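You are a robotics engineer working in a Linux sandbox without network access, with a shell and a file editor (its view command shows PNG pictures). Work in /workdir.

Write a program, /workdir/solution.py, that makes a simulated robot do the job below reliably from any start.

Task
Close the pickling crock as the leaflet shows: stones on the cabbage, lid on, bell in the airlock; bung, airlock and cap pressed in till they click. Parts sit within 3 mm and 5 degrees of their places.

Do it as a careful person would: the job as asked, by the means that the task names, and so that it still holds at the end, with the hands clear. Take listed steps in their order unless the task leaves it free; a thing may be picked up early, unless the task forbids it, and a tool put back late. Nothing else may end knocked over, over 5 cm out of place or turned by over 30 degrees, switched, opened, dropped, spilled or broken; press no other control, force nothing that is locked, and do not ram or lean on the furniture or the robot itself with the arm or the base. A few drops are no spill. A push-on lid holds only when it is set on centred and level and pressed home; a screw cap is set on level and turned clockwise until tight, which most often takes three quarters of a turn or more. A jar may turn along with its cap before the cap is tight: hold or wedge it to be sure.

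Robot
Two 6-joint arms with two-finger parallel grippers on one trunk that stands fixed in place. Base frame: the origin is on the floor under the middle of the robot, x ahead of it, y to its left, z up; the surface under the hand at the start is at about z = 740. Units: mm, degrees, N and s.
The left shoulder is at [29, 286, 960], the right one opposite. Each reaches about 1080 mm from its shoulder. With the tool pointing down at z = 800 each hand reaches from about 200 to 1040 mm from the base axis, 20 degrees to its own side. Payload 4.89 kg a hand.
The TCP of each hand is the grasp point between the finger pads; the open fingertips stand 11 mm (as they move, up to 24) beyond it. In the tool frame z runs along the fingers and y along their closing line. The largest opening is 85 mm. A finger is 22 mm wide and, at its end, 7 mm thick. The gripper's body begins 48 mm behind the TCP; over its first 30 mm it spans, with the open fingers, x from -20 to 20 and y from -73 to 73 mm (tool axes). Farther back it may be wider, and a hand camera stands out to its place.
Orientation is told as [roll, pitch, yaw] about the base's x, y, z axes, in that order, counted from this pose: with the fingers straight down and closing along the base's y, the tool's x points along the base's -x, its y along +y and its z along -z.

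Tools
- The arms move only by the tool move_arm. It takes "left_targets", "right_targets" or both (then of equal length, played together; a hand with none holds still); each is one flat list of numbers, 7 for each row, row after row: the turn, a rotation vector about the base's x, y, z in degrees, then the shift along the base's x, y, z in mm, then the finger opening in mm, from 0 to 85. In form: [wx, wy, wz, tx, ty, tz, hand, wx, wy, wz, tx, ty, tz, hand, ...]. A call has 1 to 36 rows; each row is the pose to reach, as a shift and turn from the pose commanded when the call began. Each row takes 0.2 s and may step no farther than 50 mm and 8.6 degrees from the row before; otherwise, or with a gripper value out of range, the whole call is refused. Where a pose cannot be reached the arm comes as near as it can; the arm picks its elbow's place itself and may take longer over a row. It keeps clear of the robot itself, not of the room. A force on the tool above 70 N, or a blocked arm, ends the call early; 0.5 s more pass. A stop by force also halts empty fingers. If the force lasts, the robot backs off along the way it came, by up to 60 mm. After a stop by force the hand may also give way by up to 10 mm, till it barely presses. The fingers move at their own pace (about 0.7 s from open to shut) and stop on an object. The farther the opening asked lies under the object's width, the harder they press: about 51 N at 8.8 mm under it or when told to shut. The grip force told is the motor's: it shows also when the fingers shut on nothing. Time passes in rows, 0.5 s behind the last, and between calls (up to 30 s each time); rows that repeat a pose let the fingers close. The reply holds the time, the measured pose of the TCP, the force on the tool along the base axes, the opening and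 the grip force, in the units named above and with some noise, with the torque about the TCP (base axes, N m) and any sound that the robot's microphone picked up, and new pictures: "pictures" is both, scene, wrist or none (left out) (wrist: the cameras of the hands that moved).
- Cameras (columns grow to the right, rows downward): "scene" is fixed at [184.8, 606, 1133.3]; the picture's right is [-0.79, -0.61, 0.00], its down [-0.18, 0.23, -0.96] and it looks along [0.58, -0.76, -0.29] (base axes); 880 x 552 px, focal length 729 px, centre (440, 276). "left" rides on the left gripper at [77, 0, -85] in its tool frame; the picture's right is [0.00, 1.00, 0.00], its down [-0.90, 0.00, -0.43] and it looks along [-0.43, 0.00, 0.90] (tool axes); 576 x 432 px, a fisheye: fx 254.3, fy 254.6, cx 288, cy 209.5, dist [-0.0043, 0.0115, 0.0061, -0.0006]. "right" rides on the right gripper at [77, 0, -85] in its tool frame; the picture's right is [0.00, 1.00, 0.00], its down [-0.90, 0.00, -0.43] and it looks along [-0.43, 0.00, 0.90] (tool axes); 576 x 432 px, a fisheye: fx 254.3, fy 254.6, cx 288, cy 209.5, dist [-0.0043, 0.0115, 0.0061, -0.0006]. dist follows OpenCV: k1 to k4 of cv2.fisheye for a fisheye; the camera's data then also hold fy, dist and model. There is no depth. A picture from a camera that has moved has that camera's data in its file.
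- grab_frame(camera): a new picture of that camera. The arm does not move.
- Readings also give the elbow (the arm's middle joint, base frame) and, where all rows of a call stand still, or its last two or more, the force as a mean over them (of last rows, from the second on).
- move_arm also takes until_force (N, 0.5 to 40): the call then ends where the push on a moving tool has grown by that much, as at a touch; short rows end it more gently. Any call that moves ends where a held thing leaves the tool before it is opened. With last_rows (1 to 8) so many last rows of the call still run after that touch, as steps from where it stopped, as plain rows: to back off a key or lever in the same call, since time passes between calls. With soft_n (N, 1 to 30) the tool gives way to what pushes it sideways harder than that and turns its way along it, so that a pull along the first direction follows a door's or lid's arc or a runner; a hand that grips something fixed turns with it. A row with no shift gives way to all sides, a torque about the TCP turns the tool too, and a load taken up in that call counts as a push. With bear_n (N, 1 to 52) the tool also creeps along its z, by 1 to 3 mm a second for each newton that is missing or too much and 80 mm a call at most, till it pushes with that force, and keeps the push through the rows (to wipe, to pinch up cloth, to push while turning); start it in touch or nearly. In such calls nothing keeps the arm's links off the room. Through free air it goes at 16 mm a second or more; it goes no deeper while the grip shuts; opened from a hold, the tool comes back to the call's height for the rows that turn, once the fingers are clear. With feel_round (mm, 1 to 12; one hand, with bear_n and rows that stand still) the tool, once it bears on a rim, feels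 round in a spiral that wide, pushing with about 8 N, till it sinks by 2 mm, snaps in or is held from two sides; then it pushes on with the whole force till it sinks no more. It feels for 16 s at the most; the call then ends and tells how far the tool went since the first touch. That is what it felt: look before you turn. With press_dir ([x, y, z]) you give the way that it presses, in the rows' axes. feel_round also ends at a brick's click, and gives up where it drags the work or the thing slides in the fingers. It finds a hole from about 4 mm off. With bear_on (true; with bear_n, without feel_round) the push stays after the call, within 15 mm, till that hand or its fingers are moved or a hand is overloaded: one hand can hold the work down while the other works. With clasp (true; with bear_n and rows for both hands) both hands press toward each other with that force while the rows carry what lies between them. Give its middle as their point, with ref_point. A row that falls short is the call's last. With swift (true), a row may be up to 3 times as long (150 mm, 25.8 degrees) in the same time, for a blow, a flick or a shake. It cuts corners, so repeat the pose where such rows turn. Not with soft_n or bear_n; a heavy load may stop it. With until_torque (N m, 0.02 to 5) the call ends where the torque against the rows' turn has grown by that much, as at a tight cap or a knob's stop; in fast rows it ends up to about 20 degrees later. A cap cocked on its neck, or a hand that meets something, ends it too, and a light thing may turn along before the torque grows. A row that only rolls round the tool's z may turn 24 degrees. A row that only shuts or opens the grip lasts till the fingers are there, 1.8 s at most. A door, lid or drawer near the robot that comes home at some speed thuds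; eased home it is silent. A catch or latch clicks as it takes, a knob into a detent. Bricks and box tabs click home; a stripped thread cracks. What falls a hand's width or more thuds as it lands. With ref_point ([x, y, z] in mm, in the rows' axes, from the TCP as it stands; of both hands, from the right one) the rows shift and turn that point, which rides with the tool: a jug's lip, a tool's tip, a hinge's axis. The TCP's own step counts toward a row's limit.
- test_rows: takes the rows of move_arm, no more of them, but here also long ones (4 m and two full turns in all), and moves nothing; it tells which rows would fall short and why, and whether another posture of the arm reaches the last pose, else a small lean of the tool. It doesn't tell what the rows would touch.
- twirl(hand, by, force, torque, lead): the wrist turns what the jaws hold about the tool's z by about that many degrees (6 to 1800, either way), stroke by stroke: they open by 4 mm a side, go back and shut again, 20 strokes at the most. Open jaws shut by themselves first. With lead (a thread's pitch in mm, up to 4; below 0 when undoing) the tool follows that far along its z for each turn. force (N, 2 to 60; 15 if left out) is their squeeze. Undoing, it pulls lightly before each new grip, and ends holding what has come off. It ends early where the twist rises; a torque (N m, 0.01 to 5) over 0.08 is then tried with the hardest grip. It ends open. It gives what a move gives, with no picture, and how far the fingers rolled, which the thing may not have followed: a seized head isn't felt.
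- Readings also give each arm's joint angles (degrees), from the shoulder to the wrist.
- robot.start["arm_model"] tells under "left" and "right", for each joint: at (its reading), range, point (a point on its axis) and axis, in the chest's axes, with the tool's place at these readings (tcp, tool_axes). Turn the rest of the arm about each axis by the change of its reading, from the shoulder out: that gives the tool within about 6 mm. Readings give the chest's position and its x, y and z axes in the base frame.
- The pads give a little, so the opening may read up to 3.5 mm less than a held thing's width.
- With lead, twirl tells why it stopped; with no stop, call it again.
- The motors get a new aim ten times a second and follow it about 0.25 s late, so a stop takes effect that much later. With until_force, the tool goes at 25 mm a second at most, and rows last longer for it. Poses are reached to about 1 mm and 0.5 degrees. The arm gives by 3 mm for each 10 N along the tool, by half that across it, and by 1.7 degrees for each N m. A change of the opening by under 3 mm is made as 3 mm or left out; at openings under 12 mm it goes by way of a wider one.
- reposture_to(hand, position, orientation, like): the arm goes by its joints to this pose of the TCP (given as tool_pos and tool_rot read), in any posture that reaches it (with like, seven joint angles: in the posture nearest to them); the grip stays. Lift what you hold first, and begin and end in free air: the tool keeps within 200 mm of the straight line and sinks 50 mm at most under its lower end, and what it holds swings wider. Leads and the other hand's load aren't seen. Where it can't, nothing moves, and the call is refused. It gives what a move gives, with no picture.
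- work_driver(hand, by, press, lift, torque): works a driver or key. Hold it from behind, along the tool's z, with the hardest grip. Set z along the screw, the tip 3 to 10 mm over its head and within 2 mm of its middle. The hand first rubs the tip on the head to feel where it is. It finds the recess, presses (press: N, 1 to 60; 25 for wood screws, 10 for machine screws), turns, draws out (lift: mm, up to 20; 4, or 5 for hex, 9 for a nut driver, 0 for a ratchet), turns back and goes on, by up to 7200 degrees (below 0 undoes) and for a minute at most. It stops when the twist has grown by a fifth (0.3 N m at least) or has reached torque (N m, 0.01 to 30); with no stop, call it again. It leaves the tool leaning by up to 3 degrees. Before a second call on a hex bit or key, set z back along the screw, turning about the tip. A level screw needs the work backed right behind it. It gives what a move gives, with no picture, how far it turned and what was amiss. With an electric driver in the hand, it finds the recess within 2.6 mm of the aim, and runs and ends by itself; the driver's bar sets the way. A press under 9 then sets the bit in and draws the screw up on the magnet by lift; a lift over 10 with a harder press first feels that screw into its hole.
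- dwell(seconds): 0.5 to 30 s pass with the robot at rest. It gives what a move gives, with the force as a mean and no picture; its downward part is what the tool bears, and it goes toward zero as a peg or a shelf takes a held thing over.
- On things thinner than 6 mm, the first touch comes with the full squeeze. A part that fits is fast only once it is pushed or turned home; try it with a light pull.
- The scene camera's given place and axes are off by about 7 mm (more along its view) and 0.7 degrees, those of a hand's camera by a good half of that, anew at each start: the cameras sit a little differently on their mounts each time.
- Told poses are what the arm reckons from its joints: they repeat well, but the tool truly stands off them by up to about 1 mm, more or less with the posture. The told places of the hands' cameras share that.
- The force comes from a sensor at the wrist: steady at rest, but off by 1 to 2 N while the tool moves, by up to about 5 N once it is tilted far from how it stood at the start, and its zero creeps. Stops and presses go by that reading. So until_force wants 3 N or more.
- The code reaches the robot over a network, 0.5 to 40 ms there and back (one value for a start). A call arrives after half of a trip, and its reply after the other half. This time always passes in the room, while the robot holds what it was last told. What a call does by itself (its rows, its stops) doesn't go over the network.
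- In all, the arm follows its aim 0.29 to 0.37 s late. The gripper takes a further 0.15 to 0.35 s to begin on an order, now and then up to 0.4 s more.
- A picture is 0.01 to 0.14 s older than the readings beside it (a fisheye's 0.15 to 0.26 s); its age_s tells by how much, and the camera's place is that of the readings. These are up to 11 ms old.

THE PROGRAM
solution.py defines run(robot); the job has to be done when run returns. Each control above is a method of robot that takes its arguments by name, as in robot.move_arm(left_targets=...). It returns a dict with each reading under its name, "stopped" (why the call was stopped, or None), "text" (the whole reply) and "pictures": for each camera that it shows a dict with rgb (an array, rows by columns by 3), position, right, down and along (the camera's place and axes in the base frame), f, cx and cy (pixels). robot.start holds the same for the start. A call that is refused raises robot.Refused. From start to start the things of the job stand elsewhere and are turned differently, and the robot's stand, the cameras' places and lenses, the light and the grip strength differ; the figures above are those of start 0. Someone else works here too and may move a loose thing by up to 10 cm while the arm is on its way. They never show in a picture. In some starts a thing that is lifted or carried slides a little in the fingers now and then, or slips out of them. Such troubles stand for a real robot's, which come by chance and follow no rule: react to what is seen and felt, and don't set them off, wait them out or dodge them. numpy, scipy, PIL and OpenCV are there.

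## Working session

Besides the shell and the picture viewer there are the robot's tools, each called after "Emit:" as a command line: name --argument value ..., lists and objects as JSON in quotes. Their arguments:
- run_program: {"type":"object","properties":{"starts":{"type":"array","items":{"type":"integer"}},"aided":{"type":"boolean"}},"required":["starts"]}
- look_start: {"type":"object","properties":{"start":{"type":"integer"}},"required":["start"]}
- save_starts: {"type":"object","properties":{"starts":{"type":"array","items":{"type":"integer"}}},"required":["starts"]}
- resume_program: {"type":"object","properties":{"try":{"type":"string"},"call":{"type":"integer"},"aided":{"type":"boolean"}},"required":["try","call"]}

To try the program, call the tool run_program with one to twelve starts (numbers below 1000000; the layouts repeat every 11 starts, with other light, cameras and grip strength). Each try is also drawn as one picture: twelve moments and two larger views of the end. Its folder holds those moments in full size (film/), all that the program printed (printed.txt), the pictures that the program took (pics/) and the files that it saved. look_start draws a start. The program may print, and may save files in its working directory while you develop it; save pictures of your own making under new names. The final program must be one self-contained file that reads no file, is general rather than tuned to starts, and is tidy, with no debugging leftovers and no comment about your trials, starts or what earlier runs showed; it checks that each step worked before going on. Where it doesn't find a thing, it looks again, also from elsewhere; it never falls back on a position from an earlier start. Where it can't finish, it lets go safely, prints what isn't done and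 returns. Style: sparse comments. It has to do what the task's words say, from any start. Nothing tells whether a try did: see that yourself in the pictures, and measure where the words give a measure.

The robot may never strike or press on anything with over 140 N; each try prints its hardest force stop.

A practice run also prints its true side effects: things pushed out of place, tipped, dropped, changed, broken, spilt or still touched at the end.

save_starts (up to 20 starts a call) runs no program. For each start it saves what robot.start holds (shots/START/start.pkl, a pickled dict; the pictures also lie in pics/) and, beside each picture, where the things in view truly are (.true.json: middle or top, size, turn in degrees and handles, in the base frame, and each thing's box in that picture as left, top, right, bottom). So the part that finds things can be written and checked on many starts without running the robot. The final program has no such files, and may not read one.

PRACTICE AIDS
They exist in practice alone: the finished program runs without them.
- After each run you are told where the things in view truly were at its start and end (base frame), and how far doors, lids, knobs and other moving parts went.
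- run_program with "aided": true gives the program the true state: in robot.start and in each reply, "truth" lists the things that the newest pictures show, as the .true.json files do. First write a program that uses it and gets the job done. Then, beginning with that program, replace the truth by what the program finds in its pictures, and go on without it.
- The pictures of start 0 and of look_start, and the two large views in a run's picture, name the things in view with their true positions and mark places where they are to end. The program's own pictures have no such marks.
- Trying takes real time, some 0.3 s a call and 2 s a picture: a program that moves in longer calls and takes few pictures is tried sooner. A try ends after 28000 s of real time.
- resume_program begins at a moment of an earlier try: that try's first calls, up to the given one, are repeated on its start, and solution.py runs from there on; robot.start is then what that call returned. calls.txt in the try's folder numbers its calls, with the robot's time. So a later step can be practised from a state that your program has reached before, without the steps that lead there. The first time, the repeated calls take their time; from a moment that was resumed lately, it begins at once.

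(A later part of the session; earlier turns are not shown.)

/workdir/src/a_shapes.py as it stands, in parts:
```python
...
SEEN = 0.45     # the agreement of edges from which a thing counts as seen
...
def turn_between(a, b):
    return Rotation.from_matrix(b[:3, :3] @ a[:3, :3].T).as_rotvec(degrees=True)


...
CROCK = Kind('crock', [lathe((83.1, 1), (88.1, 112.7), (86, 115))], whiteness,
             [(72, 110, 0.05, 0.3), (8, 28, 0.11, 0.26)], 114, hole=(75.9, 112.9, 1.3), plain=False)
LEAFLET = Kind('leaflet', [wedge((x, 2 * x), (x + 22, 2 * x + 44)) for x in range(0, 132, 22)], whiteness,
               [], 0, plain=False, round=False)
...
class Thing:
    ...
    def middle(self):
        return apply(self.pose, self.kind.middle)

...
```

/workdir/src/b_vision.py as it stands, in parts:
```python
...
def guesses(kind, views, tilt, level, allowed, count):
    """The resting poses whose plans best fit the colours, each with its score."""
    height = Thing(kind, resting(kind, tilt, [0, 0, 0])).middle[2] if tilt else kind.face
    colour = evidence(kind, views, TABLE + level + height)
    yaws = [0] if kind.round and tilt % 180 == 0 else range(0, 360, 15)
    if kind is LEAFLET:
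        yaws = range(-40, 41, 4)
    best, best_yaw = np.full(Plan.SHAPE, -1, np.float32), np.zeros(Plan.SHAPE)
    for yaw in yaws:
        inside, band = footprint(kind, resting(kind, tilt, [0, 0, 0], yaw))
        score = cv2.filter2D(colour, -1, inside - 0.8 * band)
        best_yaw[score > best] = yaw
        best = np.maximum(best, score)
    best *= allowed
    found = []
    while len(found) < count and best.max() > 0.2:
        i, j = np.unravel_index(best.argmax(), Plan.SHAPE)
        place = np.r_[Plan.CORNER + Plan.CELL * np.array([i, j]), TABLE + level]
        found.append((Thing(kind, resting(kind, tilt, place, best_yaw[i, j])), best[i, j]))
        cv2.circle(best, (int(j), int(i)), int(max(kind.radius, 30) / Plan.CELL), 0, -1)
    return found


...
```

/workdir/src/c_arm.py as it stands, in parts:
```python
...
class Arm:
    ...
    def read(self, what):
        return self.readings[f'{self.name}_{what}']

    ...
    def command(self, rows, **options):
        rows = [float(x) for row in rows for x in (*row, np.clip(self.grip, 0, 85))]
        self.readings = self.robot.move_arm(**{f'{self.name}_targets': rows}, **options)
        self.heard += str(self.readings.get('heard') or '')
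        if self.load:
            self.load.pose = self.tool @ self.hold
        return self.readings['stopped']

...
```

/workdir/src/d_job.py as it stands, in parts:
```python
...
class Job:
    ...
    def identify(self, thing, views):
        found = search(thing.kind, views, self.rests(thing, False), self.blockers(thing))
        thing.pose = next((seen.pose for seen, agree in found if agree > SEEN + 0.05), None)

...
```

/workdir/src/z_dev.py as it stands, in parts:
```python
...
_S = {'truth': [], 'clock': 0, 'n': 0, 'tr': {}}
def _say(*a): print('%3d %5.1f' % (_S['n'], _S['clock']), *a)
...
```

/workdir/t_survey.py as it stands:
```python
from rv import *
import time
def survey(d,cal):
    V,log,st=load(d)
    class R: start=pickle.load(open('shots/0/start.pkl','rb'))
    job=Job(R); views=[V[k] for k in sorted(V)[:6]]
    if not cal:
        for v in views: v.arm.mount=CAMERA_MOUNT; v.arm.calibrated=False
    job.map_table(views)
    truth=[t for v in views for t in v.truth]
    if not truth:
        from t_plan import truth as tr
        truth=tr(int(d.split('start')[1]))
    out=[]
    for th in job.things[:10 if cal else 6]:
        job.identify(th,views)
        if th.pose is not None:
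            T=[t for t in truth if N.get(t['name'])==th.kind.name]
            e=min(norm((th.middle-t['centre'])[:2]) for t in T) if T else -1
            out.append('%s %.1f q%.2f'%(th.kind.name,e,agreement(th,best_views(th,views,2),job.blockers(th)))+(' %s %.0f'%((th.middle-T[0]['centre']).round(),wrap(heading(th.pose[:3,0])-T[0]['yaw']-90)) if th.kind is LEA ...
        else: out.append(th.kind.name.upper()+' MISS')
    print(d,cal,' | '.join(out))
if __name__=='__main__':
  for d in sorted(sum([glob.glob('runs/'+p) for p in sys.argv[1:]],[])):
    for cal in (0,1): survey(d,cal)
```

```bash
cd /workdir && time python3 t_plan.py 2>&1 | cut -c10-140
```

```text
 plan stone pick [0.0, 0.0, 52.0] right final cost 0.2 open 36 place [815.0, -141.0, 851.0] [0.0, 0.0, 15.0] 
 plan stone pick [0.0, 0.0, -64.0] right final cost 2.7 open 36 place [831.0, -203.0, 851.0] [0.0, 0.0, 15.0] 
 plan lid pick [0.0, 0.0, -13.0] right final cost 0.0 open 68 place [823.0, -172.0, 890.0] [0.0, 0.0, 15.0] 
 plan bung pick [0.0, 0.0, -24.0] right final cost 0.0 open 56 place [823.0, -172.0, 910.0] [0.0, 0.0, 15.0] 
 plan airlock pick [0.0, 55.0, 84.0] left final cost 1.8 open 58 place [816.0, -168.0, 939.0] [0.0, -35.0, -30.0] 
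 plan bell pick [0.0, 0.0, -25.0] right final cost 0.0 open 46 place [823.0, -172.0, 983.0] [0.0, 0.0, 15.0] 
 plan cap pick [0.0, 0.0, -19.0] right final cost 0.0 open 65 place [823.0, -172.0, 974.0] [0.0, 0.0, 15.0] 

 plan stone pick [0.0, 0.0, 100.0] right final cost 0.5 open 36 place [529.0, -55.0, 851.0] [0.0, 0.0, 30.0] 
 plan stone pick [0.0, -8.0, -13.0] right final cost 0.3 open 36 place [563.0, -110.0, 853.0] [-0.0, -8.0, 30.0] 
 plan lid pick [0.0, 0.0, -5.0] right final cost 0.0 open 68 place [545.0, -83.0, 890.0] [0.0, 0.0, 15.0] 
 plan bung pick [0.0, 0.0, -3.0] right final cost 0.0 open 56 place [545.0, -83.0, 910.0] [0.0, 0.0, 15.0] 
 plan airlock pick [0.0, 0.0, 97.0] left RELAY cost 6.0 open 58 place [574.0, 128.0, 771.0] [0.0, 0.0, -30.0] (4.4s)
 plan airlock pick [-0.0, 55.0, -30.0] left final cost 0.4 open 58 place [538.0, -79.0, 939.0] [0.0, -35.0, -30.0] 
 plan bell pick [0.0, -8.0, 6.0] right final cost 0.2 open 46 place [548.0, -82.0, 984.0] [0.0, -8.0, 15.0] 
 plan cap pick [0.0, -8.0, -11.0] right final cost 0.2 open 65 place [548.0, -82.0, 976.0] [-0.0, -8.0, 15.0] 

 plan stone pick [0.0, -16.0, -0.0] left final cost 0.9 open 36 place [790.0, -147.0, 854.0] [0.0, -16.0, -60.0] 
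 plan stone pick [0.0, -24.0, -86.0] left final cost 3.0 open 36 place [844.0, -112.0, 854.0] [-0.0, -24.0, -60.0] 
 plan lid pick [0.0, 0.0, -15.0] right final cost 0.0 open 68 place [818.0, -131.0, 890.0] [0.0, 0.0, 15.0] 
 plan bung pick [0.0, 0.0, -6.0] right final cost 0.0 open 56 place [818.0, -131.0, 910.0] [0.0, 0.0, 15.0] 
 plan airlock pick [0.0, 0.0, -90.0] left RELAY cost 4.2 open 58 place [575.0, 84.0, 771.0] [0.0, 0.0, 0.0] (4.2s)
 plan airlock pick [0.0, 55.0, 0.0] left final cost 0.5 open 58 place [811.0, -127.0, 939.0] [0.0, -35.0, -30.0] 
 plan bell pick [0.0, 0.0, -2.0] right final cost 0.0 open 46 place [818.0, -131.0, 983.0] [0.0, 0.0, 15.0] 
 plan cap pick [0.0, 0.0, 11.0] right final cost 0.0 open 65 place [818.0, -131.0, 974.0] [0.0, 0.0, 15.0] 

 plan stone pick [0.0, 0.0, -58.0] right final cost 0.9 open 36 place [878.0, -172.0, 851.0] [0.0, 0.0, -0.0] 
 plan stone pick [0.0, -8.0, 16.0] right final cost 0.2 open 36 place [881.0, -108.0, 853.0] [0.0, -8.0, -0.0] 
 plan lid pick [-0.0, -8.0, -8.0] right final cost 0.2 open 68 place [881.0, -139.0, 891.0] [0.0, -8.0, 15.0] 
 plan bung pick [0.0, -8.0, -2.0] right final cost 0.3 open 56 place [881.0, -139.0, 912.0] [-0.0, -8.0, 15.0] 
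 plan airlock pick [0.0, 0.0, 1.0] left RELAY cost 16.9 open 58 place [574.0, 78.0, 771.0] [0.0, 0.0, -30.0] (3.6s)
 plan airlock pick [-0.0, 55.0, -30.0] left final cost 0.4 open 58 place [871.0, -136.0, 939.0] [0.0, -35.0, -30.0] 
 plan bell pick [0.0, -16.0, -0.0] right final cost 0.6 open 46 place [878.0, -140.0, 985.0] [0.0, -16.0, 15.0] 
 plan cap pick [0.0, -16.0, -23.0] right final cost 0.6 open 65 place [878.0, -140.0, 976.0] [-0.0, -16.0, 15.0] 

 plan stone pick [0.0, 0.0, -14.0] right final cost 0.2 open 36 place [837.0, -195.0, 851.0] [0.0, 0.0, 0.0] 
 plan stone pick [-0.0, -16.0, 24.0] right RELAY cost 5.9 open 36 place [568.0, 36.0, 786.0] [0.0, -16.0, 120.0] 
 plan stone pick [0.0, 0.0, -60.0] right final cost 1.0 open 36 place [837.0, -259.0, 851.0] [0.0, 0.0, -0.0] 
 plan lid pick [0.0, 0.0, -28.0] right final cost 0.0 open 68 place [837.0, -227.0, 890.0] [0.0, 0.0, -0.0] 
 plan bung pick [0.0, 0.0, 5.0] right final cost 0.0 open 56 place [837.0, -227.0, 910.0] [0.0, 0.0, 0.0] 
 plan airlock pick [0.0, 40.0, 171.0] right final cost 3.6 open 58 place [827.0, -227.0, 936.0] [0.0, -50.0, 0.0] 
 plan bell pick [0.0, 0.0, -11.0] right final cost 0.0 open 46 place [837.0, -227.0, 983.0] [0.0, 0.0, -0.0] 
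 plan cap pick [0.0, -8.0, -14.0] right final cost 0.2 open 65 place [840.0, -227.0, 976.0] [0.0, -8.0, 0.0] 

 plan stone pick [0.0, 0.0, 96.0] right final cost 0.5 open 36 place [786.0, -141.0, 851.0] [0.0, 0.0, 15.0] 
 plan stone pick [0.0, 0.0, -55.0] right final cost 2.8 open 36 place [802.0, -203.0, 851.0] [0.0, 0.0, 15.0] 
 plan lid pick [0.0, 0.0, -15.0] right final cost 0.0 open 68 place [794.0, -172.0, 890.0] [0.0, 0.0, 15.0] 
 plan bung pick [0.0, 0.0, -28.0] right final cost 0.0 open 56 place [794.0, -172.0, 910.0] [0.0, 0.0, 15.0] 
 plan airlock pick [-0.0, 30.0, 34.0] right final cost 4.6 open 58 place [778.0, -176.0, 936.0] [-0.0, -60.0, 15.0] 
 plan bell pick [0.0, 0.0, 18.0] right final cost 0.0 open 46 place [794.0, -172.0, 983.0] [0.0, 0.0, 15.0] 
 plan cap pick [0.0, 0.0, -27.0] right final cost 0.0 open 65 place [794.0, -172.0, 974.0] [0.0, 0.0, 15.0] 

 plan stone pick [0.0, 0.0, 7.0] right final cost 0.1 open 36 place [835.0, -117.0, 851.0] [0.0, 0.0, 15.0] 
 plan stone pick [0.0, -8.0, -152.0] left final cost 3.9 open 36 place [821.0, -54.0, 853.0] [0.0, -8.0, 15.0] 
 plan lid pick [0.0, 0.0, -5.0] right final cost 0.0 open 68 place [827.0, -86.0, 890.0] [0.0, 0.0, 15.0] 
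 plan bung pick [-0.0, -8.0, 38.0] right final cost 5.9 open 56 place [830.0, -85.0, 912.0] [0.0, -8.0, 15.0] 
 plan airlock pick [0.0, 0.0, -38.0] left RELAY cost 3.7 open 58 place [575.0, 84.0, 771.0] [0.0, 0.0, 0.0] (3.8s)
 plan airlock pick [0.0, 55.0, 0.0] left final cost 0.5 open 58 place [820.0, -82.0, 939.0] [0.0, -35.0, -30.0] 
 plan bell pick [0.0, -8.0, 10.0] right final cost 0.2 open 46 place [830.0, -85.0, 984.0] [-0.0, -8.0, 15.0] 
 plan cap pick [0.0, -8.0, -22.0] right final cost 0.2 open 65 place [830.0, -85.0, 976.0] [-0.0, -8.0, 15.0] 

 plan stone pick [0.0, -16.0, -18.0] left final cost 0.9 open 36 place [812.0, -113.0, 854.0] [0.0, -16.0, -60.0] 
 plan stone pick [0.0, 0.0, 76.0] right final cost 3.0 open 36 place [868.0, -81.0, 851.0] [0.0, 0.0, 120.0] 
 plan lid pick [0.0, 0.0, 1.0] right final cost 0.0 open 68 place [840.0, -97.0, 890.0] [0.0, 0.0, 15.0] 
 plan bung pick [0.0, 0.0, 20.0] right final cost 0.0 open 56 place [840.0, -97.0, 910.0] [0.0, 0.0, 15.0] 
 plan airlock pick [0.0, 48.0, 163.0] left final cost 3.8 open 58 place [832.0, -92.0, 937.0] [0.0, -42.0, -30.0] 
 plan bell pick [-0.0, -8.0, -13.0] right final cost 0.2 open 46 place [843.0, -96.0, 984.0] [0.0, -8.0, 15.0] 
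 plan cap pick [0.0, -8.0, -14.0] right final cost 0.2 open 65 place [843.0, -96.0, 976.0] [-0.0, -8.0, 15.0] 

 plan stone pick [0.0, 0.0, 116.0] right final cost 0.9 open 36 place [856.0, -279.0, 851.0] [0.0, 0.0, 0.0] 
 plan stone pick [0.0, 0.0, -78.0] right final cost 2.4 open 36 place [856.0, -343.0, 851.0] [0.0, 0.0, -0.0] 
 plan lid pick [0.0, 0.0, -4.0] right final cost 0.0 open 68 place [856.0, -311.0, 890.0] [0.0, 0.0, -0.0] 
 plan bung pick [0.0, 0.0, 11.0] right final cost 0.0 open 56 place [856.0, -311.0, 910.0] [0.0, 0.0, 0.0] 
 plan airlock pick [0.0, 30.0, 124.0] left final cost 5.0 open 58 place [848.0, -303.0, 934.0] [0.0, -60.0, -45.0] 
 plan bell pick [0.0, 0.0, 26.0] right final cost 0.0 open 46 place [856.0, -311.0, 983.0] [0.0, 0.0, -0.0] 
 plan cap pick [-0.0, -16.0, 86.0] right final cost 2.1 open 65 place [856.0, -311.0, 976.0] [0.0, -16.0, -0.0] 

 plan stone pick [0.0, 0.0, -17.0] right final cost 0.1 open 36 place [792.0, -267.0, 851.0] [0.0, 0.0, -0.0] 
 plan stone pick [0.0, -32.0, -60.0] left final cost 3.5 open 36 place [786.0, -203.0, 854.0] [-0.0, -32.0, -0.0] 
 plan lid pick [0.0, 0.0, -14.0] right final cost 0.0 open 68 place [792.0, -235.0, 890.0] [0.0, 0.0, -0.0] 
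 plan bung pick [-0.0, -8.0, 1.0] right final cost 0.3 open 56 place [795.0, -235.0, 912.0] [-0.0, -8.0, -0.0] 
 plan airlock pick [0.0, 48.0, 74.0] left final cost 2.3 open 58 place [784.0, -230.0, 937.0] [0.0, -42.0, -30.0] 
 plan bell pick [0.0, 0.0, -19.0] right final cost 0.0 open 46 place [792.0, -235.0, 983.0] [0.0, 0.0, 0.0] 
 plan cap pick [0.0, 0.0, -36.0] right final cost 0.0 open 65 place [792.0, -235.0, 974.0] [0.0, 0.0, 0.0] 
 (most recent call last):
workdir/t_plan.py", line 25, in <module>
etup(s); print('start',s)
workdir/t_plan.py", line 19, in setup
for t in T if N.get(t['name'])==th.kind.name][0]; T.remove(t)
~~~~~~~~~~~~~~~~~~~~~~~~~~~~~~~~~~~~~~~~~~~~~^^^
r: list index out of range
real	0m27.452s
user	0m27.132s
sys	0m0.244s
```

```bash
cd /workdir && python3 - <<'EOF'
def sub(path, old, new):
    s=open(path).read(); assert old in s,(path,old); open(path,'w').write(s.replace(old,new,1))
sub('src/d_job.py','''        thing.pose = next((seen.pose for seen, agree in found if agree > SEEN + 0.05), None)''',
'''        least = {LEAFLET: 0.25, CROCK: 0.35}.get(thing.kind, SEEN + 0.05)
        thing.pose = next((seen.pose for seen, agree in found if agree > least), None)''')
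EOF
cat > src/z_fault.py <<'EOF'

# ---- practice only: the fingers open on the way, once for each thing
_follow = Arm.follow
def _faulty(self, poses, **options):
    t = self.load
    if 'rng' not in _S: _S['rng'] = np.random.default_rng(int(abs(sum(self.robot.start['left_tool_pos']) * 1000 + self.robot.start['right_tool_pos'][0] * 77)) + SALT); _S['dropped'] = []
    if t and _sys._getframe(1).f_code.co_name == 'travel' and _S['dropped'].count(t) < TIMES.get(t.kind.name, 0) and len(poses) >= 6:
        _S['dropped'].append(t)
        k = int(_S['rng'].integers(3, min(len(poses), 30)))
        start = self.tool; poses = (poses + [poses[-1]] * 3)[:k + 3]
        rows = [[*turn_between(start, p), *(p - start)[:3, 3], 0 if i < k else min(self.opening + 30, 85)] for i, p in enumerate(poses)]
        if max(norm(r[:3]) for r in rows) < 170:
            self.readings = self.robot.move_arm(**{self.name + '_targets': [float(x) for r in rows for x in r]})
            t.pose = self.tool @ self.hold
            self.command([np.r_[0, 0, 0, 0, 0, 0]] * 3)
            _say('INJECTED', t.kind.name, 'row', k, t.middle.round())
            return 'let the held thing go'
    return _follow(self, poses, **options)
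Arm.follow = _faulty
EOF
cat > build.sh <<'EOF'
#!/bin/bash
# build.sh [final | fault 'TIMES dict' SALT]
cd /workdir/src; cat a_shapes.py b_vision.py c_arm.py d_job.py > ../core.py
if [ "$1" = final ]; then cp ../core.py ../solution.py; else cat ../core.py z_dev.py > ../solution.py; fi
if [ "$1" = fault ]; then echo "TIMES = $2; SALT = ${3:-0}" >> ../solution.py; cat z_fault.py >> ../solution.py; fi
python3 -m py_compile ../solution.py
EOF
./build.sh; python3 t_survey.py '013*' 2>&1 | grep ^runs | sed 's/| lid.*//' | cut -c1-120
```

```text
runs/013_start11 0 leaflet 32.1 q0.29 [-31.  -6.  -1.] -0 | crock 4.0 q0.80 
runs/013_start11 1 leaflet 27.0 q0.43 [-27.  -1.  -1.] -0 | crock 3.5 q0.81 
runs/013_start12 0 leaflet -1.0 q0.52 | crock 3.4 q0.56 
runs/013_start12 1 leaflet -1.0 q0.62 | crock 0.2 q0.75 
runs/013_start13 0 leaflet -1.0 q0.50 | crock 3.8 q0.78 
runs/013_start13 1 leaflet -1.0 q0.49 | crock 1.8 q0.83 
runs/013_start14 0 leaflet -1.0 q0.39 | crock 5.6 q0.58 
runs/013_start14 1 leaflet -1.0 q0.56 | crock 3.1 q0.57 
runs/013_start15 0 leaflet 86.5 q0.24 [-29.  81.  -1.] 1 | crock 0.5 q0.46 
runs/013_start15 1 leaflet 90.9 q0.27 [-30.  86.  -1.] 0 | crock 1.8 q0.86 
runs/013_start16 0 leaflet 22.4 q0.38 [-21.  -8.  -1.] 0 | crock 4.0 q0.36 
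runs/013_start16 1 leaflet 25.8 q0.59 [-26.   3.  -1.] -0 | crock 1.4 q0.82 
runs/013_start17 0 leaflet 26.9 q0.60 [-27.  -0.  -1.] -0 | crock 1.1 q0.70 
runs/013_start17 1 leaflet 27.2 q0.56 [-27.   2.  -1.] -0 | crock 2.1 q0.84 
runs/013_start18 0 leaflet -1.0 q0.39 | crock 4.2 q0.54 
runs/013_start18 1 leaflet -1.0 q0.59 | crock 1.5 q0.64 
runs/013_start19 0 leaflet -1.0 q0.31 | crock 5.5 q0.94 
runs/013_start19 1 leaflet -1.0 q0.42 | crock 1.2 q0.95 
runs/013_start20 0 leaflet 29.1 q0.67 [-28.  -7.  -1.] -1 | crock 0.6 q0.87 
runs/013_start20 1 leaflet 32.5 q0.36 [-25. -21.  -1.] -0 | crock 0.5 q0.91 
runs/013_start21 0 leaflet -1.0 q0.34 | crock 6.2 q0.41 
runs/013_start21 1 leaflet -1.0 q0.63 | crock 2.6 q0.82 
runs/013_start22 0 leaflet 29.7 q0.39 [-27. -12.  -1.] -0 | crock 3.8 q0.33 
runs/013_start22 1 leaflet 25.6 q0.57 [-26.  -1.  -1.] -0 | crock 3.2 q0.81 
```

```bash
cd /workdir && python3 - <<'EOF'
def sub(path, old, new):
    s=open(path).read(); assert old in s,(path,old); open(path,'w').write(s.replace(old,new,1))
sub('src/b_vision.py','''        yaws = range(-40, 41, 4)
''','''        colour, yaws = colour ** 3, range(-40, 41, 4)
''')
EOF
./build.sh; sed -i 's/job.things\[:10 if cal else 6\]/job.things[:int(os.environ.get("NT",10 if cal else 6))]/; s/^import time/import time, os/' t_survey.py; NT=1 python3 t_survey.py '013*' '012*' 2>&1 | grep ^runs | grep -v "leaflet -1" | cut -c1-120; ./build.sh fault "dict(stone=1,lid=1,bung=1,airlock=1,bell=1,cap=1)" 0
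```

```text
runs/012_start10 0 LEAFLET MISS
runs/012_start10 1 LEAFLET MISS
runs/012_start4 0 leaflet 27.7 q0.63 [-27.  -7.  -1.] 1
runs/012_start4 1 leaflet 27.9 q0.68 [-28.  -1.  -1.] 1
runs/012_start5 0 LEAFLET MISS
runs/012_start5 1 leaflet 26.9 q0.60 [-27.   4.  -1.] 0
runs/012_start6 0 leaflet 26.4 q0.64 [-26.   1.  -1.] -0
runs/012_start6 1 LEAFLET MISS
runs/012_start8 0 LEAFLET MISS
runs/012_start8 1 LEAFLET MISS
runs/012_start9 0 leaflet 23.4 q0.32 [-23.  -2.  -1.] -0
runs/012_start9 1 leaflet 24.4 q0.53 [-24.  -4.  -1.] 0
runs/013_start11 0 leaflet 31.9 q0.31 [-31.  -6.  -1.] -0
runs/013_start11 1 leaflet 27.1 q0.43 [-27.  -1.  -1.] -0
runs/013_start12 1 LEAFLET MISS
runs/013_start15 0 leaflet 27.5 q0.67 [-27.  -3.  -1.] 1
runs/013_start15 1 leaflet 28.8 q0.67 [-29.   1.  -1.] 1
runs/013_start16 0 LEAFLET MISS
runs/013_start16 1 LEAFLET MISS
runs/013_start17 0 leaflet 26.9 q0.52 [-27.   1.  -1.] -0
runs/013_start17 1 leaflet 27.3 q0.56 [-27.   2.  -1.] -0
runs/013_start19 0 LEAFLET MISS
runs/013_start19 1 LEAFLET MISS
runs/013_start20 0 leaflet 29.1 q0.67 [-28.  -7.  -1.] -1
runs/013_start20 1 leaflet 32.5 q0.36 [-25. -21.  -1.] -0
runs/013_start21 0 LEAFLET MISS
runs/013_start21 1 LEAFLET MISS
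runs/013_start22 0 LEAFLET MISS
runs/013_start22 1 leaflet 25.8 q0.57 [-26.  -1.  -1.] -0
```

Emit:
run_program --starts '[23,24,25,26,27,28]' --aided true

```text
start 23: the program ran to its end; ended at 775 s after 370 calls; force stops 0; side effects: none; picture: runs/017_start23/film.png
truly, at the start (base frame, mm): pickling crock middle [545.0, -83.0, 797.0], turned -55.0 degrees; pickling stone middle [649.0, 189.0, 757.0], turned 100.0 degrees; pickling stone middle [863.0, -26.0, 757.0], turned 167.0 degrees; oak lid middle [804.0, -285.0, 759.0], turned 175.0 degrees; float bell middle [892.0, -118.0, 766.0], turned 81.0 degrees; bored bung middle [667.0, -320.0, 752.0], turned 177.0 degrees; airlock middle [878.0, 315.0, 758.0], turned 97.0 degrees; airlock cap middle [952.0, -449.0, 746.0], turned -131.0 degrees; airlock holder middle [790.0, 300.0, 754.0], turned -90.0 degrees
truly, at the end (base frame, mm): pickling crock middle [544.0, -83.0, 797.0], turned -55.0 degrees; pickling stone middle [649.0, 189.0, 757.0], turned 100.0 degrees; pickling stone middle [705.0, -111.0, 756.0], turned 160.0 degrees; oak lid middle [804.0, -285.0, 759.0], turned 175.0 degrees; float bell middle [892.0, -118.0, 766.0], turned 81.0 degrees; bored bung middle [667.0, -320.0, 752.0], turned 177.0 degrees; airlock middle [878.0, 315.0, 758.0], turned 97.0 degrees; airlock cap middle [952.0, -449.0, 746.0], turned -131.0 degrees
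Trying again: the right arm let the held thing go.
Trying again: the fingers missed the stone.
Trying again: the fingers missed the stone.
Trying again: the fingers missed the stone.
Trying again: the fingers missed the stone.
Trying again: the fingers missed the stone.
Trying again: the fingers missed the stone.
Trying again: the fingers missed the stone.
Trying again: the fingers missed the stone.
Trying again: the fingers missed the stone.
Trying again: the fingers missed the stone.
Trying again: the fingers missed the stone.
Trying again: the fingers missed the stone.
Trying again: the fingers missed the stone.
Trying again: the fingers missed the stone.
Trying again: the fingers missed the stone.
Trying again: the fingers missed the stone.
Trying again: the fingers missed the stone.
Trying again: the fingers missed the stone.
Trying again: the fingers missed the stone.
Stopped: the fingers missed the stone.
Not done: stone, stone, lid, bung, airlock, bell, cap.

start 24: the program ran to its end; ended at 513 s after 253 calls; force stops 0; side effects: kraut airlock on the floor; picture: runs/017_start24/film.png
truly, at the start (base frame, mm): pickling crock middle [818.0, -131.0, 797.0], turned -4.0 degrees; pickling stone middle [766.0, 195.0, 757.0], turned 180.0 degrees; pickling stone middle [937.0, 267.0, 757.0], turned -86.0 degrees; oak lid middle [767.0, -402.0, 759.0], turned 90.0 degrees; float bell middle [502.0, -274.0, 766.0], turned -122.0 degrees; bored bung middle [558.0, -331.0, 752.0], turned -141.0 degrees; airlock middle [754.0, 63.0, 758.0], turned -90.0 degrees; airlock cap middle [674.0, -242.0, 746.0], turned 146.0 degrees; airlock holder middle [790.0, 300.0, 754.0], turned -90.0 degrees
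truly, at the end (base frame, mm): pickling crock middle [818.0, -131.0, 797.0], turned -4.0 degrees; oak lid middle [818.0, -131.0, 866.0], turned 113.0 degrees; float bell middle [502.0, -274.0, 766.0], turned -122.0 degrees; bored bung middle [670.0, -244.0, 765.0], turned -137.0 degrees; airlock cap middle [674.0, -241.0, 746.0], turned 146.0 degrees
 37  69.9    !! stopped in row 6 (left hand): the held thing left the tool; the commanded pose is now the measured one []
Trying again: the left arm let the held thing go.
Trying again: the left arm let the held thing go.
 72 138.2    !!  ['heard: thud']
Trying again: the right arm let the held thing go.
Trying again: the right arm let the held thing go.
Stopped: the bung was not found.
Not done: bung, airlock, bell, cap.

start 25: the program ran to its end; ended at 495 s after 268 calls; force stops 0; side effects: none; picture: runs/017_start25/film.png
truly, at the start (base frame, mm): pickling crock middle [878.0, -140.0, 797.0], turned 97.0 degrees; pickling stone middle [582.0, -25.0, 757.0], turned 122.0 degrees; pickling stone middle [815.0, 50.0, 757.0], turned 16.0 degrees; oak lid middle [873.0, -377.0, 759.0], turned -68.0 degrees; float bell middle [689.0, -234.0, 766.0], turned 30.0 degrees; bored bung middle [717.0, -322.0, 752.0], turned -107.0 degrees; airlock middle [857.0, 175.0, 758.0], turned 1.0 degrees; airlock cap middle [978.0, -563.0, 746.0], turned 112.0 degrees; airlock holder middle [840.0, 250.0, 754.0], turned -90.0 degrees
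truly, at the end (base frame, mm): pickling crock middle [878.0, -140.0, 797.0], turned 97.0 degrees; oak lid middle [877.0, -141.0, 866.0], turned -57.0 degrees; float bell middle [763.0, -192.0, 752.0], turned -55.0 degrees; bored bung middle [877.0, -141.0, 884.0], turned -93.0 degrees; airlock middle [877.0, -141.0, 916.0], turned -159.0 degrees; airlock cap middle [978.0, -563.0, 746.0], turned 112.0 degrees
 38  74.8    !!  ['heard: thud']
Trying again: the right arm let the held thing go.
 67 126.4    !!  ['heard: thud']
Trying again: the right arm let the held thing go.
Trying again: the right arm let the held thing go.
Trying again: the right arm let the held thing go.
Trying again: the left arm let the held thing go.
Trying again: the crock is not where it was.
256 470.6    !!  ['heard: thud']
Trying again: the right arm let the held thing go.
Stopped: there is no way to take the bell as it lies.
Not done: bell, cap.

start 26: the program ran to its end; ended at 362 s after 197 calls; force stops 0; side effects: none; picture: runs/017_start26/film.png
truly, at the start (base frame, mm): pickling crock middle [837.0, -228.0, 797.0], turned -17.0 degrees; pickling stone middle [666.0, -35.0, 757.0], turned -14.0 degrees; pickling stone middle [904.0, -22.0, 757.0], turned 24.0 degrees; oak lid middle [669.0, -562.0, 759.0], turned 62.0 degrees; float bell middle [675.0, -392.0, 766.0], turned 154.0 degrees; bored bung middle [646.0, -297.0, 752.0], turned -145.0 degrees; airlock middle [707.0, 106.0, 758.0], turned 171.0 degrees; airlock cap middle [954.0, -425.0, 746.0], turned 136.0 degrees; airlock holder middle [840.0, 150.0, 754.0], turned -90.0 degrees
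truly, at the end (base frame, mm): pickling crock middle [837.0, -227.0, 797.0], turned -17.0 degrees; pickling stone middle [837.0, -190.0, 825.0], turned 0.0 degrees; pickling stone middle [837.0, -265.0, 825.0], turned 179.0 degrees; oak lid middle [769.0, -364.0, 808.0], turned 86.0 degrees; float bell middle [675.0, -392.0, 766.0], turned 154.0 degrees; bored bung middle [646.0, -297.0, 752.0], turned -145.0 degrees; airlock middle [707.0, 106.0, 758.0], turned 171.0 degrees; airlock cap middle [954.0, -425.0, 746.0], turned 136.0 degrees
Trying again: the right arm let the held thing go.
Trying again: the right arm let the held thing go.
Trying again: the right arm let the held thing go.
Stopped: the lid was not found.
Not done: lid, bung, airlock, bell, cap.

start 27: the program ran to its end; ended at 362 s after 196 calls; force stops 0; side effects: none; picture: runs/017_start27/film.png
truly, at the start (base frame, mm): pickling crock middle [794.0, -172.0, 797.0], turned -90.0 degrees; pickling stone middle [696.0, 120.0, 757.0], turned 96.0 degrees; pickling stone middle [832.0, 42.0, 757.0], turned 125.0 degrees; oak lid middle [789.0, -406.0, 759.0], turned 60.0 degrees; float bell middle [626.0, -128.0, 766.0], turned 48.0 degrees; bored bung middle [602.0, -502.0, 752.0], turned -58.0 degrees; airlock middle [541.0, -135.0, 758.0], turned 34.0 degrees; airlock cap middle [892.0, -591.0, 746.0], turned 63.0 degrees; airlock holder middle [790.0, 200.0, 754.0], turned -90.0 degrees
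truly, at the end (base frame, mm): pickling crock middle [794.0, -172.0, 797.0], turned -90.0 degrees; pickling stone middle [795.0, -135.0, 825.0], turned 0.0 degrees; pickling stone middle [795.0, -209.0, 825.0], turned -180.0 degrees; oak lid middle [797.0, -313.0, 816.0], turned 57.0 degrees; float bell middle [626.0, -128.0, 766.0], turned 48.0 degrees; bored bung middle [602.0, -502.0, 752.0], turned -58.0 degrees; airlock middle [541.0, -135.0, 758.0], turned 34.0 degrees; airlock cap middle [892.0, -591.0, 746.0], turned 63.0 degrees
Trying again: the left arm let the held thing go.
Trying again: the stone is not where it was.
Trying again: the right arm let the held thing go.
Trying again: the right arm let the held thing go.
Stopped: the lid was not found.
Not done: lid, bung, airlock, bell, cap.

start 28: the program ran to its end; ended at 566 s after 306 calls; force stops 0; side effects: none; picture: runs/017_start28/film.png
truly, at the start (base frame, mm): pickling crock middle [827.0, -86.0, 797.0], turned -177.0 degrees; pickling stone middle [589.0, 36.0, 757.0], turned -173.0 degrees; pickling stone middle [845.0, 112.0, 757.0], turned -152.0 degrees; oak lid middle [783.0, -323.0, 759.0], turned -65.0 degrees; float bell middle [695.0, -173.0, 766.0], turned -95.0 degrees; bored bung middle [695.0, -116.0, 752.0], turned -97.0 degrees; airlock middle [899.0, 240.0, 758.0], turned -38.0 degrees; airlock cap middle [662.0, -525.0, 746.0], turned -7.0 degrees; airlock holder middle [790.0, 250.0, 754.0], turned -90.0 degrees
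truly, at the end (base frame, mm): pickling crock middle [827.0, -86.0, 797.0], turned -177.0 degrees; oak lid middle [826.0, -87.0, 866.0], turned -58.0 degrees; float bell middle [828.0, -85.0, 926.0], turned -91.0 degrees; bored bung middle [826.0, -87.0, 884.0], turned -114.0 degrees; airlock middle [826.0, -87.0, 916.0], turned 112.0 degrees; airlock cap middle [826.0, -87.0, 956.0], turned 30.0 degrees
Trying again: the left arm let the held thing go.
Trying again: the stone is not where it was.
Trying again: the left arm let the held thing go.
Trying again: the right arm let the held thing go.
Trying again: the right arm let the held thing go.
Trying again: the left arm let the held thing go.
Trying again: the right arm let the held thing go.
Trying again: the right arm let the held thing go.
The crock is closed.
```

```bash
cd /workdir && for s in 23 24 25 26 27 28; do echo == $s; grep -E "INJECTED|examine|Trying|Stopped|plan" runs/017_start$s/log.txt | cut -c1-175 | awk '{$1=$1};1' | grep -v "Trying again: the .* arm let" | head -$([ $s = 23 ] && echo 7 || echo 40); done
```

```text
== 23
31 54.8 plan stone pick [0.0, -8.0, -13.0] right final cost 0.3 open 36 place [555.0, -114.0, 853.0] [0.0, -8.0, 15.0]
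39 78.0 INJECTED stone row 9 [ 617. -101. 889.]
49 92.3 examine at [ 617. -101.]: stone [707.1, -102.6, 771.2] t27.7 err [2.1, 8.4, 15.2] T152 dyaw -179.5 q0.96 ASKEW (5.2s)
55 108.5 examine at [ 707. -103.]: stone [706.9, -103.0, 771.2] t28.1 err [1.9, 8.0, 15.2] T152 dyaw -179.5 q1.00 ASKEW (4.3s)
55 108.5 plan stone pick [-28.0, -1.0, -20.0] left final cost 1.9 open 36 place [561.0, -55.0, 851.0] [0.0, 0.0, -30.0]
Trying again: the fingers missed the stone.
72 145.8 examine at [ 707. -103.]: stone [707.6, -102.8, 770.9] t28.0 err [2.6, 8.2, 14.9] T152 dyaw -179.8 q0.98 ASKEW (4.5s)
== 24
30 50.3 plan stone pick [0.0, -16.0, -87.0] left final cost 2.0 open 36 place [827.0, -100.0, 854.0] [0.0, -16.0, -15.0]
38 71.2 INJECTED stone row 10 [916. 192. 856.]
50 95.3 examine at [916. 192.]: stone [930.6, 243.6, 756.8] t0.0 err [0.6, 0.6, -0.2] T0 dyaw -0.2 q0.99 (3.4s)
50 95.3 plan stone pick [0.0, -16.0, -82.0] left final cost 1.8 open 36 place [826.0, -100.0, 854.0] [0.0, -16.0, -15.0]
64 124.2 plan stone pick [0.0, -24.0, 0.0] left final cost 1.4 open 36 place [808.0, -161.0, 854.0] [0.0, -24.0, -15.0]
71 136.4 INJECTED stone row 7 [790. -9. 889.]
82 156.1 examine at [790. -9.]: stone [761.6, 33.2, 756.8] t0.0 err [0.6, 0.2, -0.2] T0 dyaw 0.1 q0.96 (3.1s)
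82 156.1 plan stone pick [-0.0, 0.0, -86.0] right final cost 19.6 open 60 place [810.0, -163.0, 850.0] [0.0, 0.0, -105.0]
95 184.8 plan lid pick [0.0, -0.0, -15.0] right final cost 0.0 open 68 place [818.0, -132.0, 890.0] [0.0, 0.0, 15.0]
97 189.9 plan lid pick [0.0, -0.0, -15.0] right final cost 0.0 open 68 place [818.0, -131.0, 890.0] [0.0, 0.0, 15.0]
104 200.8 INJECTED lid row 3 [ 783. -320. 891.]
112 213.5 examine at [ 783. -320.]: lid [776.3, -355.8, 759.0] t0.0 err [0.3, 0.2, 0.0] T0 q0.93
112 213.5 plan lid pick [0.0, -0.0, 0.0] right final cost 0.0 open 68 place [818.0, -131.0, 890.0] [0.0, 0.0, 15.0]
114 217.2 plan lid pick [0.0, -0.0, 0.0] right final cost 0.0 open 68 place [818.0, -131.0, 890.0] [0.0, 0.0, 15.0]
126 234.6 plan bung pick [-0.0, -0.0, 0.0] right final cost 0.0 open 56 place [818.0, -132.0, 910.0] [0.0, 0.0, 15.0]
134 247.1 INJECTED bung row 6 [ 702. -220. 879.]
144 262.1 examine at [ 702. -220.]: bung [805.2, 270.9, 754.5] t65.0 err [135.2, 514.9, -10.5] T0 q0.54 (5.4s)
151 280.4 examine at [805. 271.]: bung [796.6, -87.9, 879.5] t65.0 err [126.6, 156.1, 114.5] T0 q0.51 (5.0s)
158 298.1 examine at [797. -88.]: bung [814.0, 276.0, 746.5] t39.1 err [144.0, 520.0, -18.5] T0 q0.54 ASKEW (5.8s)
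178 338.3 examine at [818. 319.]: bung [665.2, -274.2, 751.9] t39.3 err [-4.8, -30.2, -13.1] T0 q1.00 ASKEW (5.1s)
185 354.9 examine at [ 665. -274.]: bung [802.1, -140.3, 884.5] t119.8 err [132.1, 103.7, 119.5] T0 q0.51 ASKEW (5.5s)
191 370.8 examine at [ 802. -140.]: bung [770.9, 260.6, 756.9] t90.0 err [100.9, 504.6, -8.1] T0 q0.47 (6.0s)
198 389.9 examine at [771. 261.]: bung [1084.9, -264.6, 748.0] t99.7 err [414.9, -20.6, -17.0] T0 q0.59 ASKEW (5.9s)
229 445.6 examine at [ 807. -132.]: bung [807.4, 263.1, 756.9] t90.0 err [137.4, 507.1, -8.1] T0 q0.44 (6.2s)
236 465.4 examine at [807. 263.]: bung [669.4, -279.5, 752.5] t0.0 err [-0.6, -35.5, -12.5] T0 q0.89 (4.3s)
243 482.0 examine at [ 669. -279.]: bung [803.7, 259.2, 758.5] t89.2 err [133.7, 503.2, -6.5] T0 q0.91 ASKEW (5.9s)
250 500.8 examine at [1170. 101.]: bung [822.3, -113.8, 883.4] t134.6 err [152.3, 130.2, 118.4] T0 q0.73 ASKEW (6.0s)
Stopped: the bung was not found.
== 25
31 54.2 plan stone pick [-0.0, -0.0, -58.0] right final cost 0.9 open 36 place [872.0, -170.0, 851.0] [0.0, 0.0, -15.0]
39 76.9 INJECTED stone row 6 [ 732. -104. 888.]
49 91.5 examine at [ 732. -104.]: stone [697.4, -79.0, 756.8] t0.0 err [0.4, 0.0, -0.2] T0 dyaw -0.0 q0.93 (3.4s)
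49 91.5 plan stone pick [0.0, 0.0, -43.0] right final cost 0.5 open 36 place [878.0, -171.0, 851.0] [0.0, 0.0, -0.0]
61 117.7 plan stone pick [0.0, -8.0, 16.0] right final cost 0.2 open 36 place [880.0, -107.0, 853.0] [0.0, -8.0, 0.0]
68 128.2 INJECTED stone row 4 [854. -44. 889.]
78 142.0 examine at [854. -44.]: stone [839.1, -11.1, 756.8] t0.0 err [0.1, 0.9, -0.2] T0 dyaw -0.2 q0.82 (3.1s)
78 142.0 plan stone pick [0.0, -8.0, -84.0] left RELAY cost 8.6 open 60 place [528.0, -173.0, 783.0] [0.0, -8.0, -60.0]
91 169.6 plan stone pick [-0.0, -8.0, 30.0] right final cost 0.2 open 36 place [881.0, -107.0, 853.0] [0.0, -8.0, -0.0]
106 196.2 plan lid pick [0.0, -8.0, -0.0] right final cost 0.2 open 68 place [881.0, -138.0, 891.0] [0.0, -8.0, 15.0]
108 197.9 plan lid pick [0.0, -8.0, -0.0] right final cost 0.2 open 68 place [881.0, -139.0, 891.0] [0.0, -8.0, 15.0]
115 209.8 INJECTED lid row 11 [ 878. -139. 881.]
126 232.7 examine at [664. 133.]: lid [666.5, 134.3, 759.0] t0.0 err [1.5, 0.3, 0.0] T0 q0.93
126 232.7 plan lid pick [-0.0, -8.0, 30.0] right final cost 0.2 open 68 place [881.0, -139.0, 891.0] [0.0, -8.0, 15.0]
129 240.5 plan lid pick [-0.0, -8.0, 30.0] right final cost 0.2 open 68 place [881.0, -139.0, 891.0] [0.0, -8.0, 15.0]
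141 258.4 plan bung pick [-0.0, -8.0, 0.0] right final cost 0.3 open 56 place [881.0, -139.0, 912.0] [0.0, -8.0, 15.0]
148 269.8 INJECTED bung row 9 [ 875. -143. 914.]
158 283.7 examine at [ 876. -143.]: bung [837.9, -183.2, 877.5] t0.0 err [-0.1, 0.8, -0.5] T0 q0.95 (4.0s)
158 283.7 plan bung pick [-0.0, -8.0, 15.0] right final cost 0.3 open 56 place [881.0, -139.0, 912.0] [-0.0, -8.0, 15.0]
179 315.3 plan airlock pick [0.0, 0.0, -1.0] left RELAY cost 12.9 open 43 place [524.0, 108.0, 771.0] [0.0, 0.0, -30.0] (3.5s)
188 336.4 INJECTED airlock row 6 [653. 139. 802.]
200 359.9 examine at [653. 139.]: airlock [762.0, 132.4, 758.1] t90.0 err [1.0, 0.4, 0.1] T90 q0.83 (2.7s)
206 373.1 examine at [762. 132.]: airlock [761.4, 132.2, 758.1] t90.0 err [0.4, 0.2, 0.1] T90 q0.77 (5.6s)
206 373.1 plan airlock pick [0.0, 30.0, -15.0] left final cost 3.5 open 58 place [868.0, -134.0, 934.0] [0.0, -60.0, -30.0]
Trying again: the crock is not where it was.
227 421.2 examine at [514. 114.]: airlock [514.1, 112.5, 758.1] t90.0 err [1.1, 0.5, 0.1] T90 q0.84 (2.7s)
227 421.2 plan airlock pick [-0.0, 55.0, -30.0] left final cost 0.4 open 58 place [871.0, -137.0, 939.0] [-0.0, -35.0, -30.0]
249 457.2 plan bell pick [0.0, -16.0, 0.0] right final cost 0.6 open 46 place [879.0, -141.0, 985.0] [0.0, -16.0, 15.0]
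257 472.9 INJECTED bell row 4 [ 776. -191. 924.]
266 486.1 examine at [ 776. -191.]: bell [762.7, -192.1, 752.1] t90.0 err [-0.3, -0.1, 0.1] T89 q1.00 (3.1s)
Stopped: there is no way to take the bell as it lies.
== 26
31 52.4 plan stone pick [0.0, -0.0, -15.0] right final cost 0.2 open 36 place [836.0, -196.0, 851.0] [0.0, 0.0, 0.0]
39 77.5 INJECTED stone row 6 [ 787. -145. 890.]
49 91.2 examine at [ 787. -145.]: stone [732.4, 44.0, 756.7] t0.0 err [-0.6, -1.0, -0.3] T0 dyaw 1.0 q0.89 (3.4s)
56 107.6 examine at [732. 44.]: stone [733.1, 44.0, 756.7] t0.0 err [0.1, -1.0, -0.3] T0 dyaw 0.1 q0.89 (3.5s)
56 107.6 plan stone pick [0.0, -0.0, 28.0] right final cost 1.5 open 36 place [837.0, -195.0, 851.0] [0.0, 0.0, 0.0]
73 139.8 plan stone pick [-0.0, -16.0, 24.0] right RELAY cost 5.9 open 36 place [568.0, 166.0, 786.0] [0.0, -16.0, 120.0]
80 151.8 INJECTED stone row 7 [728. 75. 811.]
91 171.4 examine at [728. 75.]: stone [770.1, 49.3, 763.9] t14.2 err [2.1, -0.7, 6.9] T0 dyaw -1.0 q0.87 ASKEW (4.4s)
91 171.4 plan stone pick [-14.0, -0.0, -120.0] right final cost 3.6 open 36 place [836.0, -260.0, 851.0] [0.0, 0.0, -1.0]
108 206.1 plan lid pick [0.0, -0.0, -30.0] right final cost 0.0 open 68 place [837.0, -227.0, 890.0] [0.0, 0.0, -0.0]
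110 207.7 plan lid pick [0.0, -0.0, -30.0] right final cost 0.0 open 68 place [837.0, -227.0, 890.0] [0.0, 0.0, -0.0]
117 222.0 INJECTED lid row 10 [ 807. -289. 891.]
125 234.2 examine at [ 807. -288.]: lid [785.0, -360.7, 759.0] t0.0 err [16.0, 3.3, -49.0] T44 q0.12 (3.6s)
145 266.7 examine at [ 781. -344.]: lid [790.9, -345.8, 759.0] t0.0 err [21.9, 18.2, -49.0] T44 q0.21 (3.7s)
151 280.9 examine at [ 866. -345.]: lid [768.2, -349.7, 759.0] t0.0 err [-0.8, 14.3, -49.0] T44 q0.10 (3.5s)
157 292.8 examine nothing
189 340.1 examine at [ 777. -341.]: lid [806.1, -347.1, 759.0] t0.0 err [37.1, 16.9, -49.0] T44 q0.20 (3.8s)
195 354.6 examine at [ 857. -380.]: lid [784.7, -348.9, 759.0] t0.0 err [15.7, 15.1, -49.0] T44 q0.17 (3.7s)
Stopped: the lid was not found.
== 27
31 53.2 plan stone pick [0.0, -16.0, -56.0] left final cost 1.6 open 36 place [767.0, -188.0, 854.0] [0.0, -16.0, -60.0]
39 72.7 INJECTED stone row 10 [ 762. -191. 879.]
50 92.8 examine at [ 762. -191.]: stone [762.7, -189.8, 824.7] t0.0 err [-0.3, 0.2, -0.3] T0 dyaw 0.0 q0.84 (3.4s)
50 92.8 plan stone pick [-0.0, -8.0, -64.0] right final cost 2.4 open 36 place [797.0, -205.0, 853.0] [0.0, -8.0, -0.0]
64 121.0 plan stone pick [-0.0, 0.0, 96.0] right final cost 0.5 open 36 place [794.0, -140.0, 851.0] [0.0, 0.0, 0.0]
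Trying again: the stone is not where it was.
76 144.0 examine at [697. 119.]: stone [701.8, 33.8, 756.8] t0.0 err [0.8, -0.2, -0.2] T0 dyaw 0.3 q0.95 (2.9s)
82 157.6 examine at [702. 34.]: stone [702.0, 34.2, 756.7] t0.0 err [1.0, 0.2, -0.3] T0 dyaw 0.3 q0.95 (3.1s)
82 157.6 plan stone pick [-0.0, 0.0, 97.0] right final cost 0.7 open 36 place [794.0, -141.0, 851.0] [0.0, 0.0, 0.0]
91 180.4 INJECTED stone row 18 [ 795. -135. 878.]
101 194.4 examine at [ 795. -135.]: stone [793.3, -133.8, 824.7] t0.0 err [-0.7, -0.8, -0.3] T0 dyaw -0.7 q0.89 (3.2s)
101 194.4 plan stone pick [0.0, 0.0, 0.0] right final cost 3.0 open 26 place [794.0, -140.0, 851.0] [0.0, 0.0, 0.0]
113 216.6 plan lid pick [-0.0, 0.0, -15.0] right final cost 0.0 open 68 place [794.0, -172.0, 890.0] [0.0, 0.0, 15.0]
115 218.2 plan lid pick [-0.0, 0.0, -15.0] right final cost 0.0 open 68 place [794.0, -173.0, 890.0] [0.0, 0.0, 15.0]
122 230.1 INJECTED lid row 6 [ 793. -241. 891.]
130 242.6 examine at [ 793. -241.]: lid [821.0, -295.8, 759.0] t0.0 err [24.0, 17.2, -57.0] T53 q0.06 (3.9s)
150 275.8 examine at [ 801. -285.]: lid [784.5, -298.3, 842.0] t0.0 err [-12.5, 14.7, 26.0] T53 q0.11 (3.5s)
156 289.8 examine at [ 878. -253.]: lid [792.3, -292.9, 838.1] t38.3 err [-4.7, 20.1, 22.1] T53 q0.27 ASKEW (3.6s)
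188 339.6 examine at [ 792. -289.]: lid [1150.0, -34.0, 752.6] t27.4 err [353.0, 279.0, -63.4] T53 q0.22 ASKEW (3.8s)
194 353.8 examine at [1151. -98.]: lid [793.2, -314.1, 759.0] t0.0 err [-3.8, -1.1, -57.0] T53 q0.13 (3.7s)
Stopped: the lid was not found.
== 28
31 53.4 plan stone pick [-0.0, -16.0, 28.0] left final cost 0.9 open 36 place [811.0, -114.0, 854.0] [0.0, -16.0, -30.0]
38 72.4 INJECTED stone row 7 [820. -42. 889.]
49 92.2 examine at [820. -42.]: stone [764.0, 131.0, 756.8] t0.0 err [0.0, 0.0, -0.2] T0 dyaw -0.2 q0.85 (3.5s)
56 108.8 examine at [764. 131.]: stone [762.9, 131.6, 756.8] t0.0 err [-1.1, 0.6, -0.2] T0 dyaw -0.3 q0.99 (3.3s)
56 108.8 plan stone pick [-0.0, -8.0, 70.0] right final cost 0.4 open 36 place [838.0, -117.0, 853.0] [0.0, -8.0, 15.0]
69 137.8 plan stone pick [-0.0, -0.0, -171.0] right final cost 3.1 open 36 place [819.0, -55.0, 851.0] [0.0, 0.0, 15.0]
Trying again: the stone is not where it was.
83 168.3 examine at [589. 36.]: stone [570.6, -21.5, 756.8] t0.0 err [0.6, 0.5, -0.2] T0 dyaw 0.2 q0.94 (3.0s)
83 168.3 plan stone pick [0.0, -16.0, -166.0] left final cost 3.4 open 36 place [818.0, -56.0, 854.0] [0.0, -16.0, 16.0]
91 187.2 INJECTED stone row 6 [636. -28. 826.]
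102 207.5 examine at [636. -28.]: stone [617.8, -24.9, 756.7] t0.0 err [-0.2, 0.1, -0.3] T0 dyaw 0.4 q0.96 (3.1s)
102 207.5 plan stone pick [0.0, -16.0, -135.0] left final cost 2.6 open 36 place [818.0, -56.0, 854.0] [0.0, -16.0, 16.0]
116 241.1 plan lid pick [0.0, 0.0, -0.0] right final cost 0.0 open 68 place [827.0, -86.0, 890.0] [0.0, 0.0, 15.0]
119 249.2 plan lid pick [0.0, 0.0, -0.0] right final cost 0.0 open 68 place [827.0, -87.0, 890.0] [0.0, 0.0, 15.0]
126 261.0 INJECTED lid row 9 [829. -87. 888.]
134 273.9 examine at [829. -86.]: lid [825.0, -104.1, 871.0] t6.6 err [0.0, -0.1, -0.0] T7 q0.80 ASKEW (4.1s)
134 273.9 plan lid pick [-6.0, 3.0, 16.0] right RELAY cost 3.0 open 68 place [524.0, -126.0, 783.0] [0.0, 0.0, 15.0] (1.9s)
146 297.4 plan lid pick [0.0, -0.0, 15.0] right final cost 0.0 open 68 place [827.0, -87.0, 890.0] [0.0, 0.0, 15.0]
148 300.5 plan lid pick [0.0, -0.0, 15.0] right final cost 0.0 open 68 place [827.0, -87.0, 890.0] [0.0, 0.0, 15.0]
160 318.3 plan bung pick [-0.0, -8.0, 30.0] right final cost 5.8 open 56 place [829.0, -87.0, 912.0] [0.0, -8.0, 15.0]
167 329.5 INJECTED bung row 9 [826. -87. 903.]
186 355.1 plan airlock pick [0.0, 0.0, -37.0] left RELAY cost 3.5 open 58 place [514.0, 108.0, 771.0] [0.0, 0.0, -30.0] (3.8s)
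194 374.8 INJECTED airlock row 3 [775. 201. 804.]
206 398.9 examine at [775. 201.]: airlock [894.2, 207.7, 758.1] t90.0 err [0.2, 0.7, 0.1] T90 q0.84 (2.7s)
212 412.0 examine at [894. 208.]: airlock [894.0, 207.1, 758.1] t90.0 err [-0.0, 0.1, 0.1] T90 q0.75 (5.9s)
212 412.0 plan airlock pick [-0.0, 0.0, -41.0] left RELAY cost 3.6 open 58 place [514.0, 108.0, 771.0] [0.0, 0.0, -30.0] (3.3s)
224 440.2 plan airlock pick [0.0, 55.0, -30.0] left final cost 0.4 open 58 place [820.0, -83.0, 939.0] [0.0, -35.0, -30.0]
246 473.5 plan bell pick [-0.0, -8.0, 15.0] right final cost 0.2 open 46 place [828.0, -86.0, 984.0] [-0.0, -8.0, 15.0]
255 491.4 INJECTED bell row 10 [826. -87. 991.]
258 494.9 plan cap pick [0.0, -8.0, -30.0] right final cost 0.2 open 65 place [829.0, -87.0, 976.0] [0.0, -8.0, 15.0]
265 508.0 INJECTED cap row 9 [ 762. -259. 843.]
275 523.0 examine at [ 762. -259.]: cap [754.4, -318.9, 746.0] t0.0 err [0.4, 0.1, -0.0] T0 q0.97 (2.7s)
275 523.0 plan cap pick [0.0, -8.0, 0.0] right final cost 0.2 open 65 place [829.0, -87.0, 976.0] [0.0, -8.0, 15.0]
```

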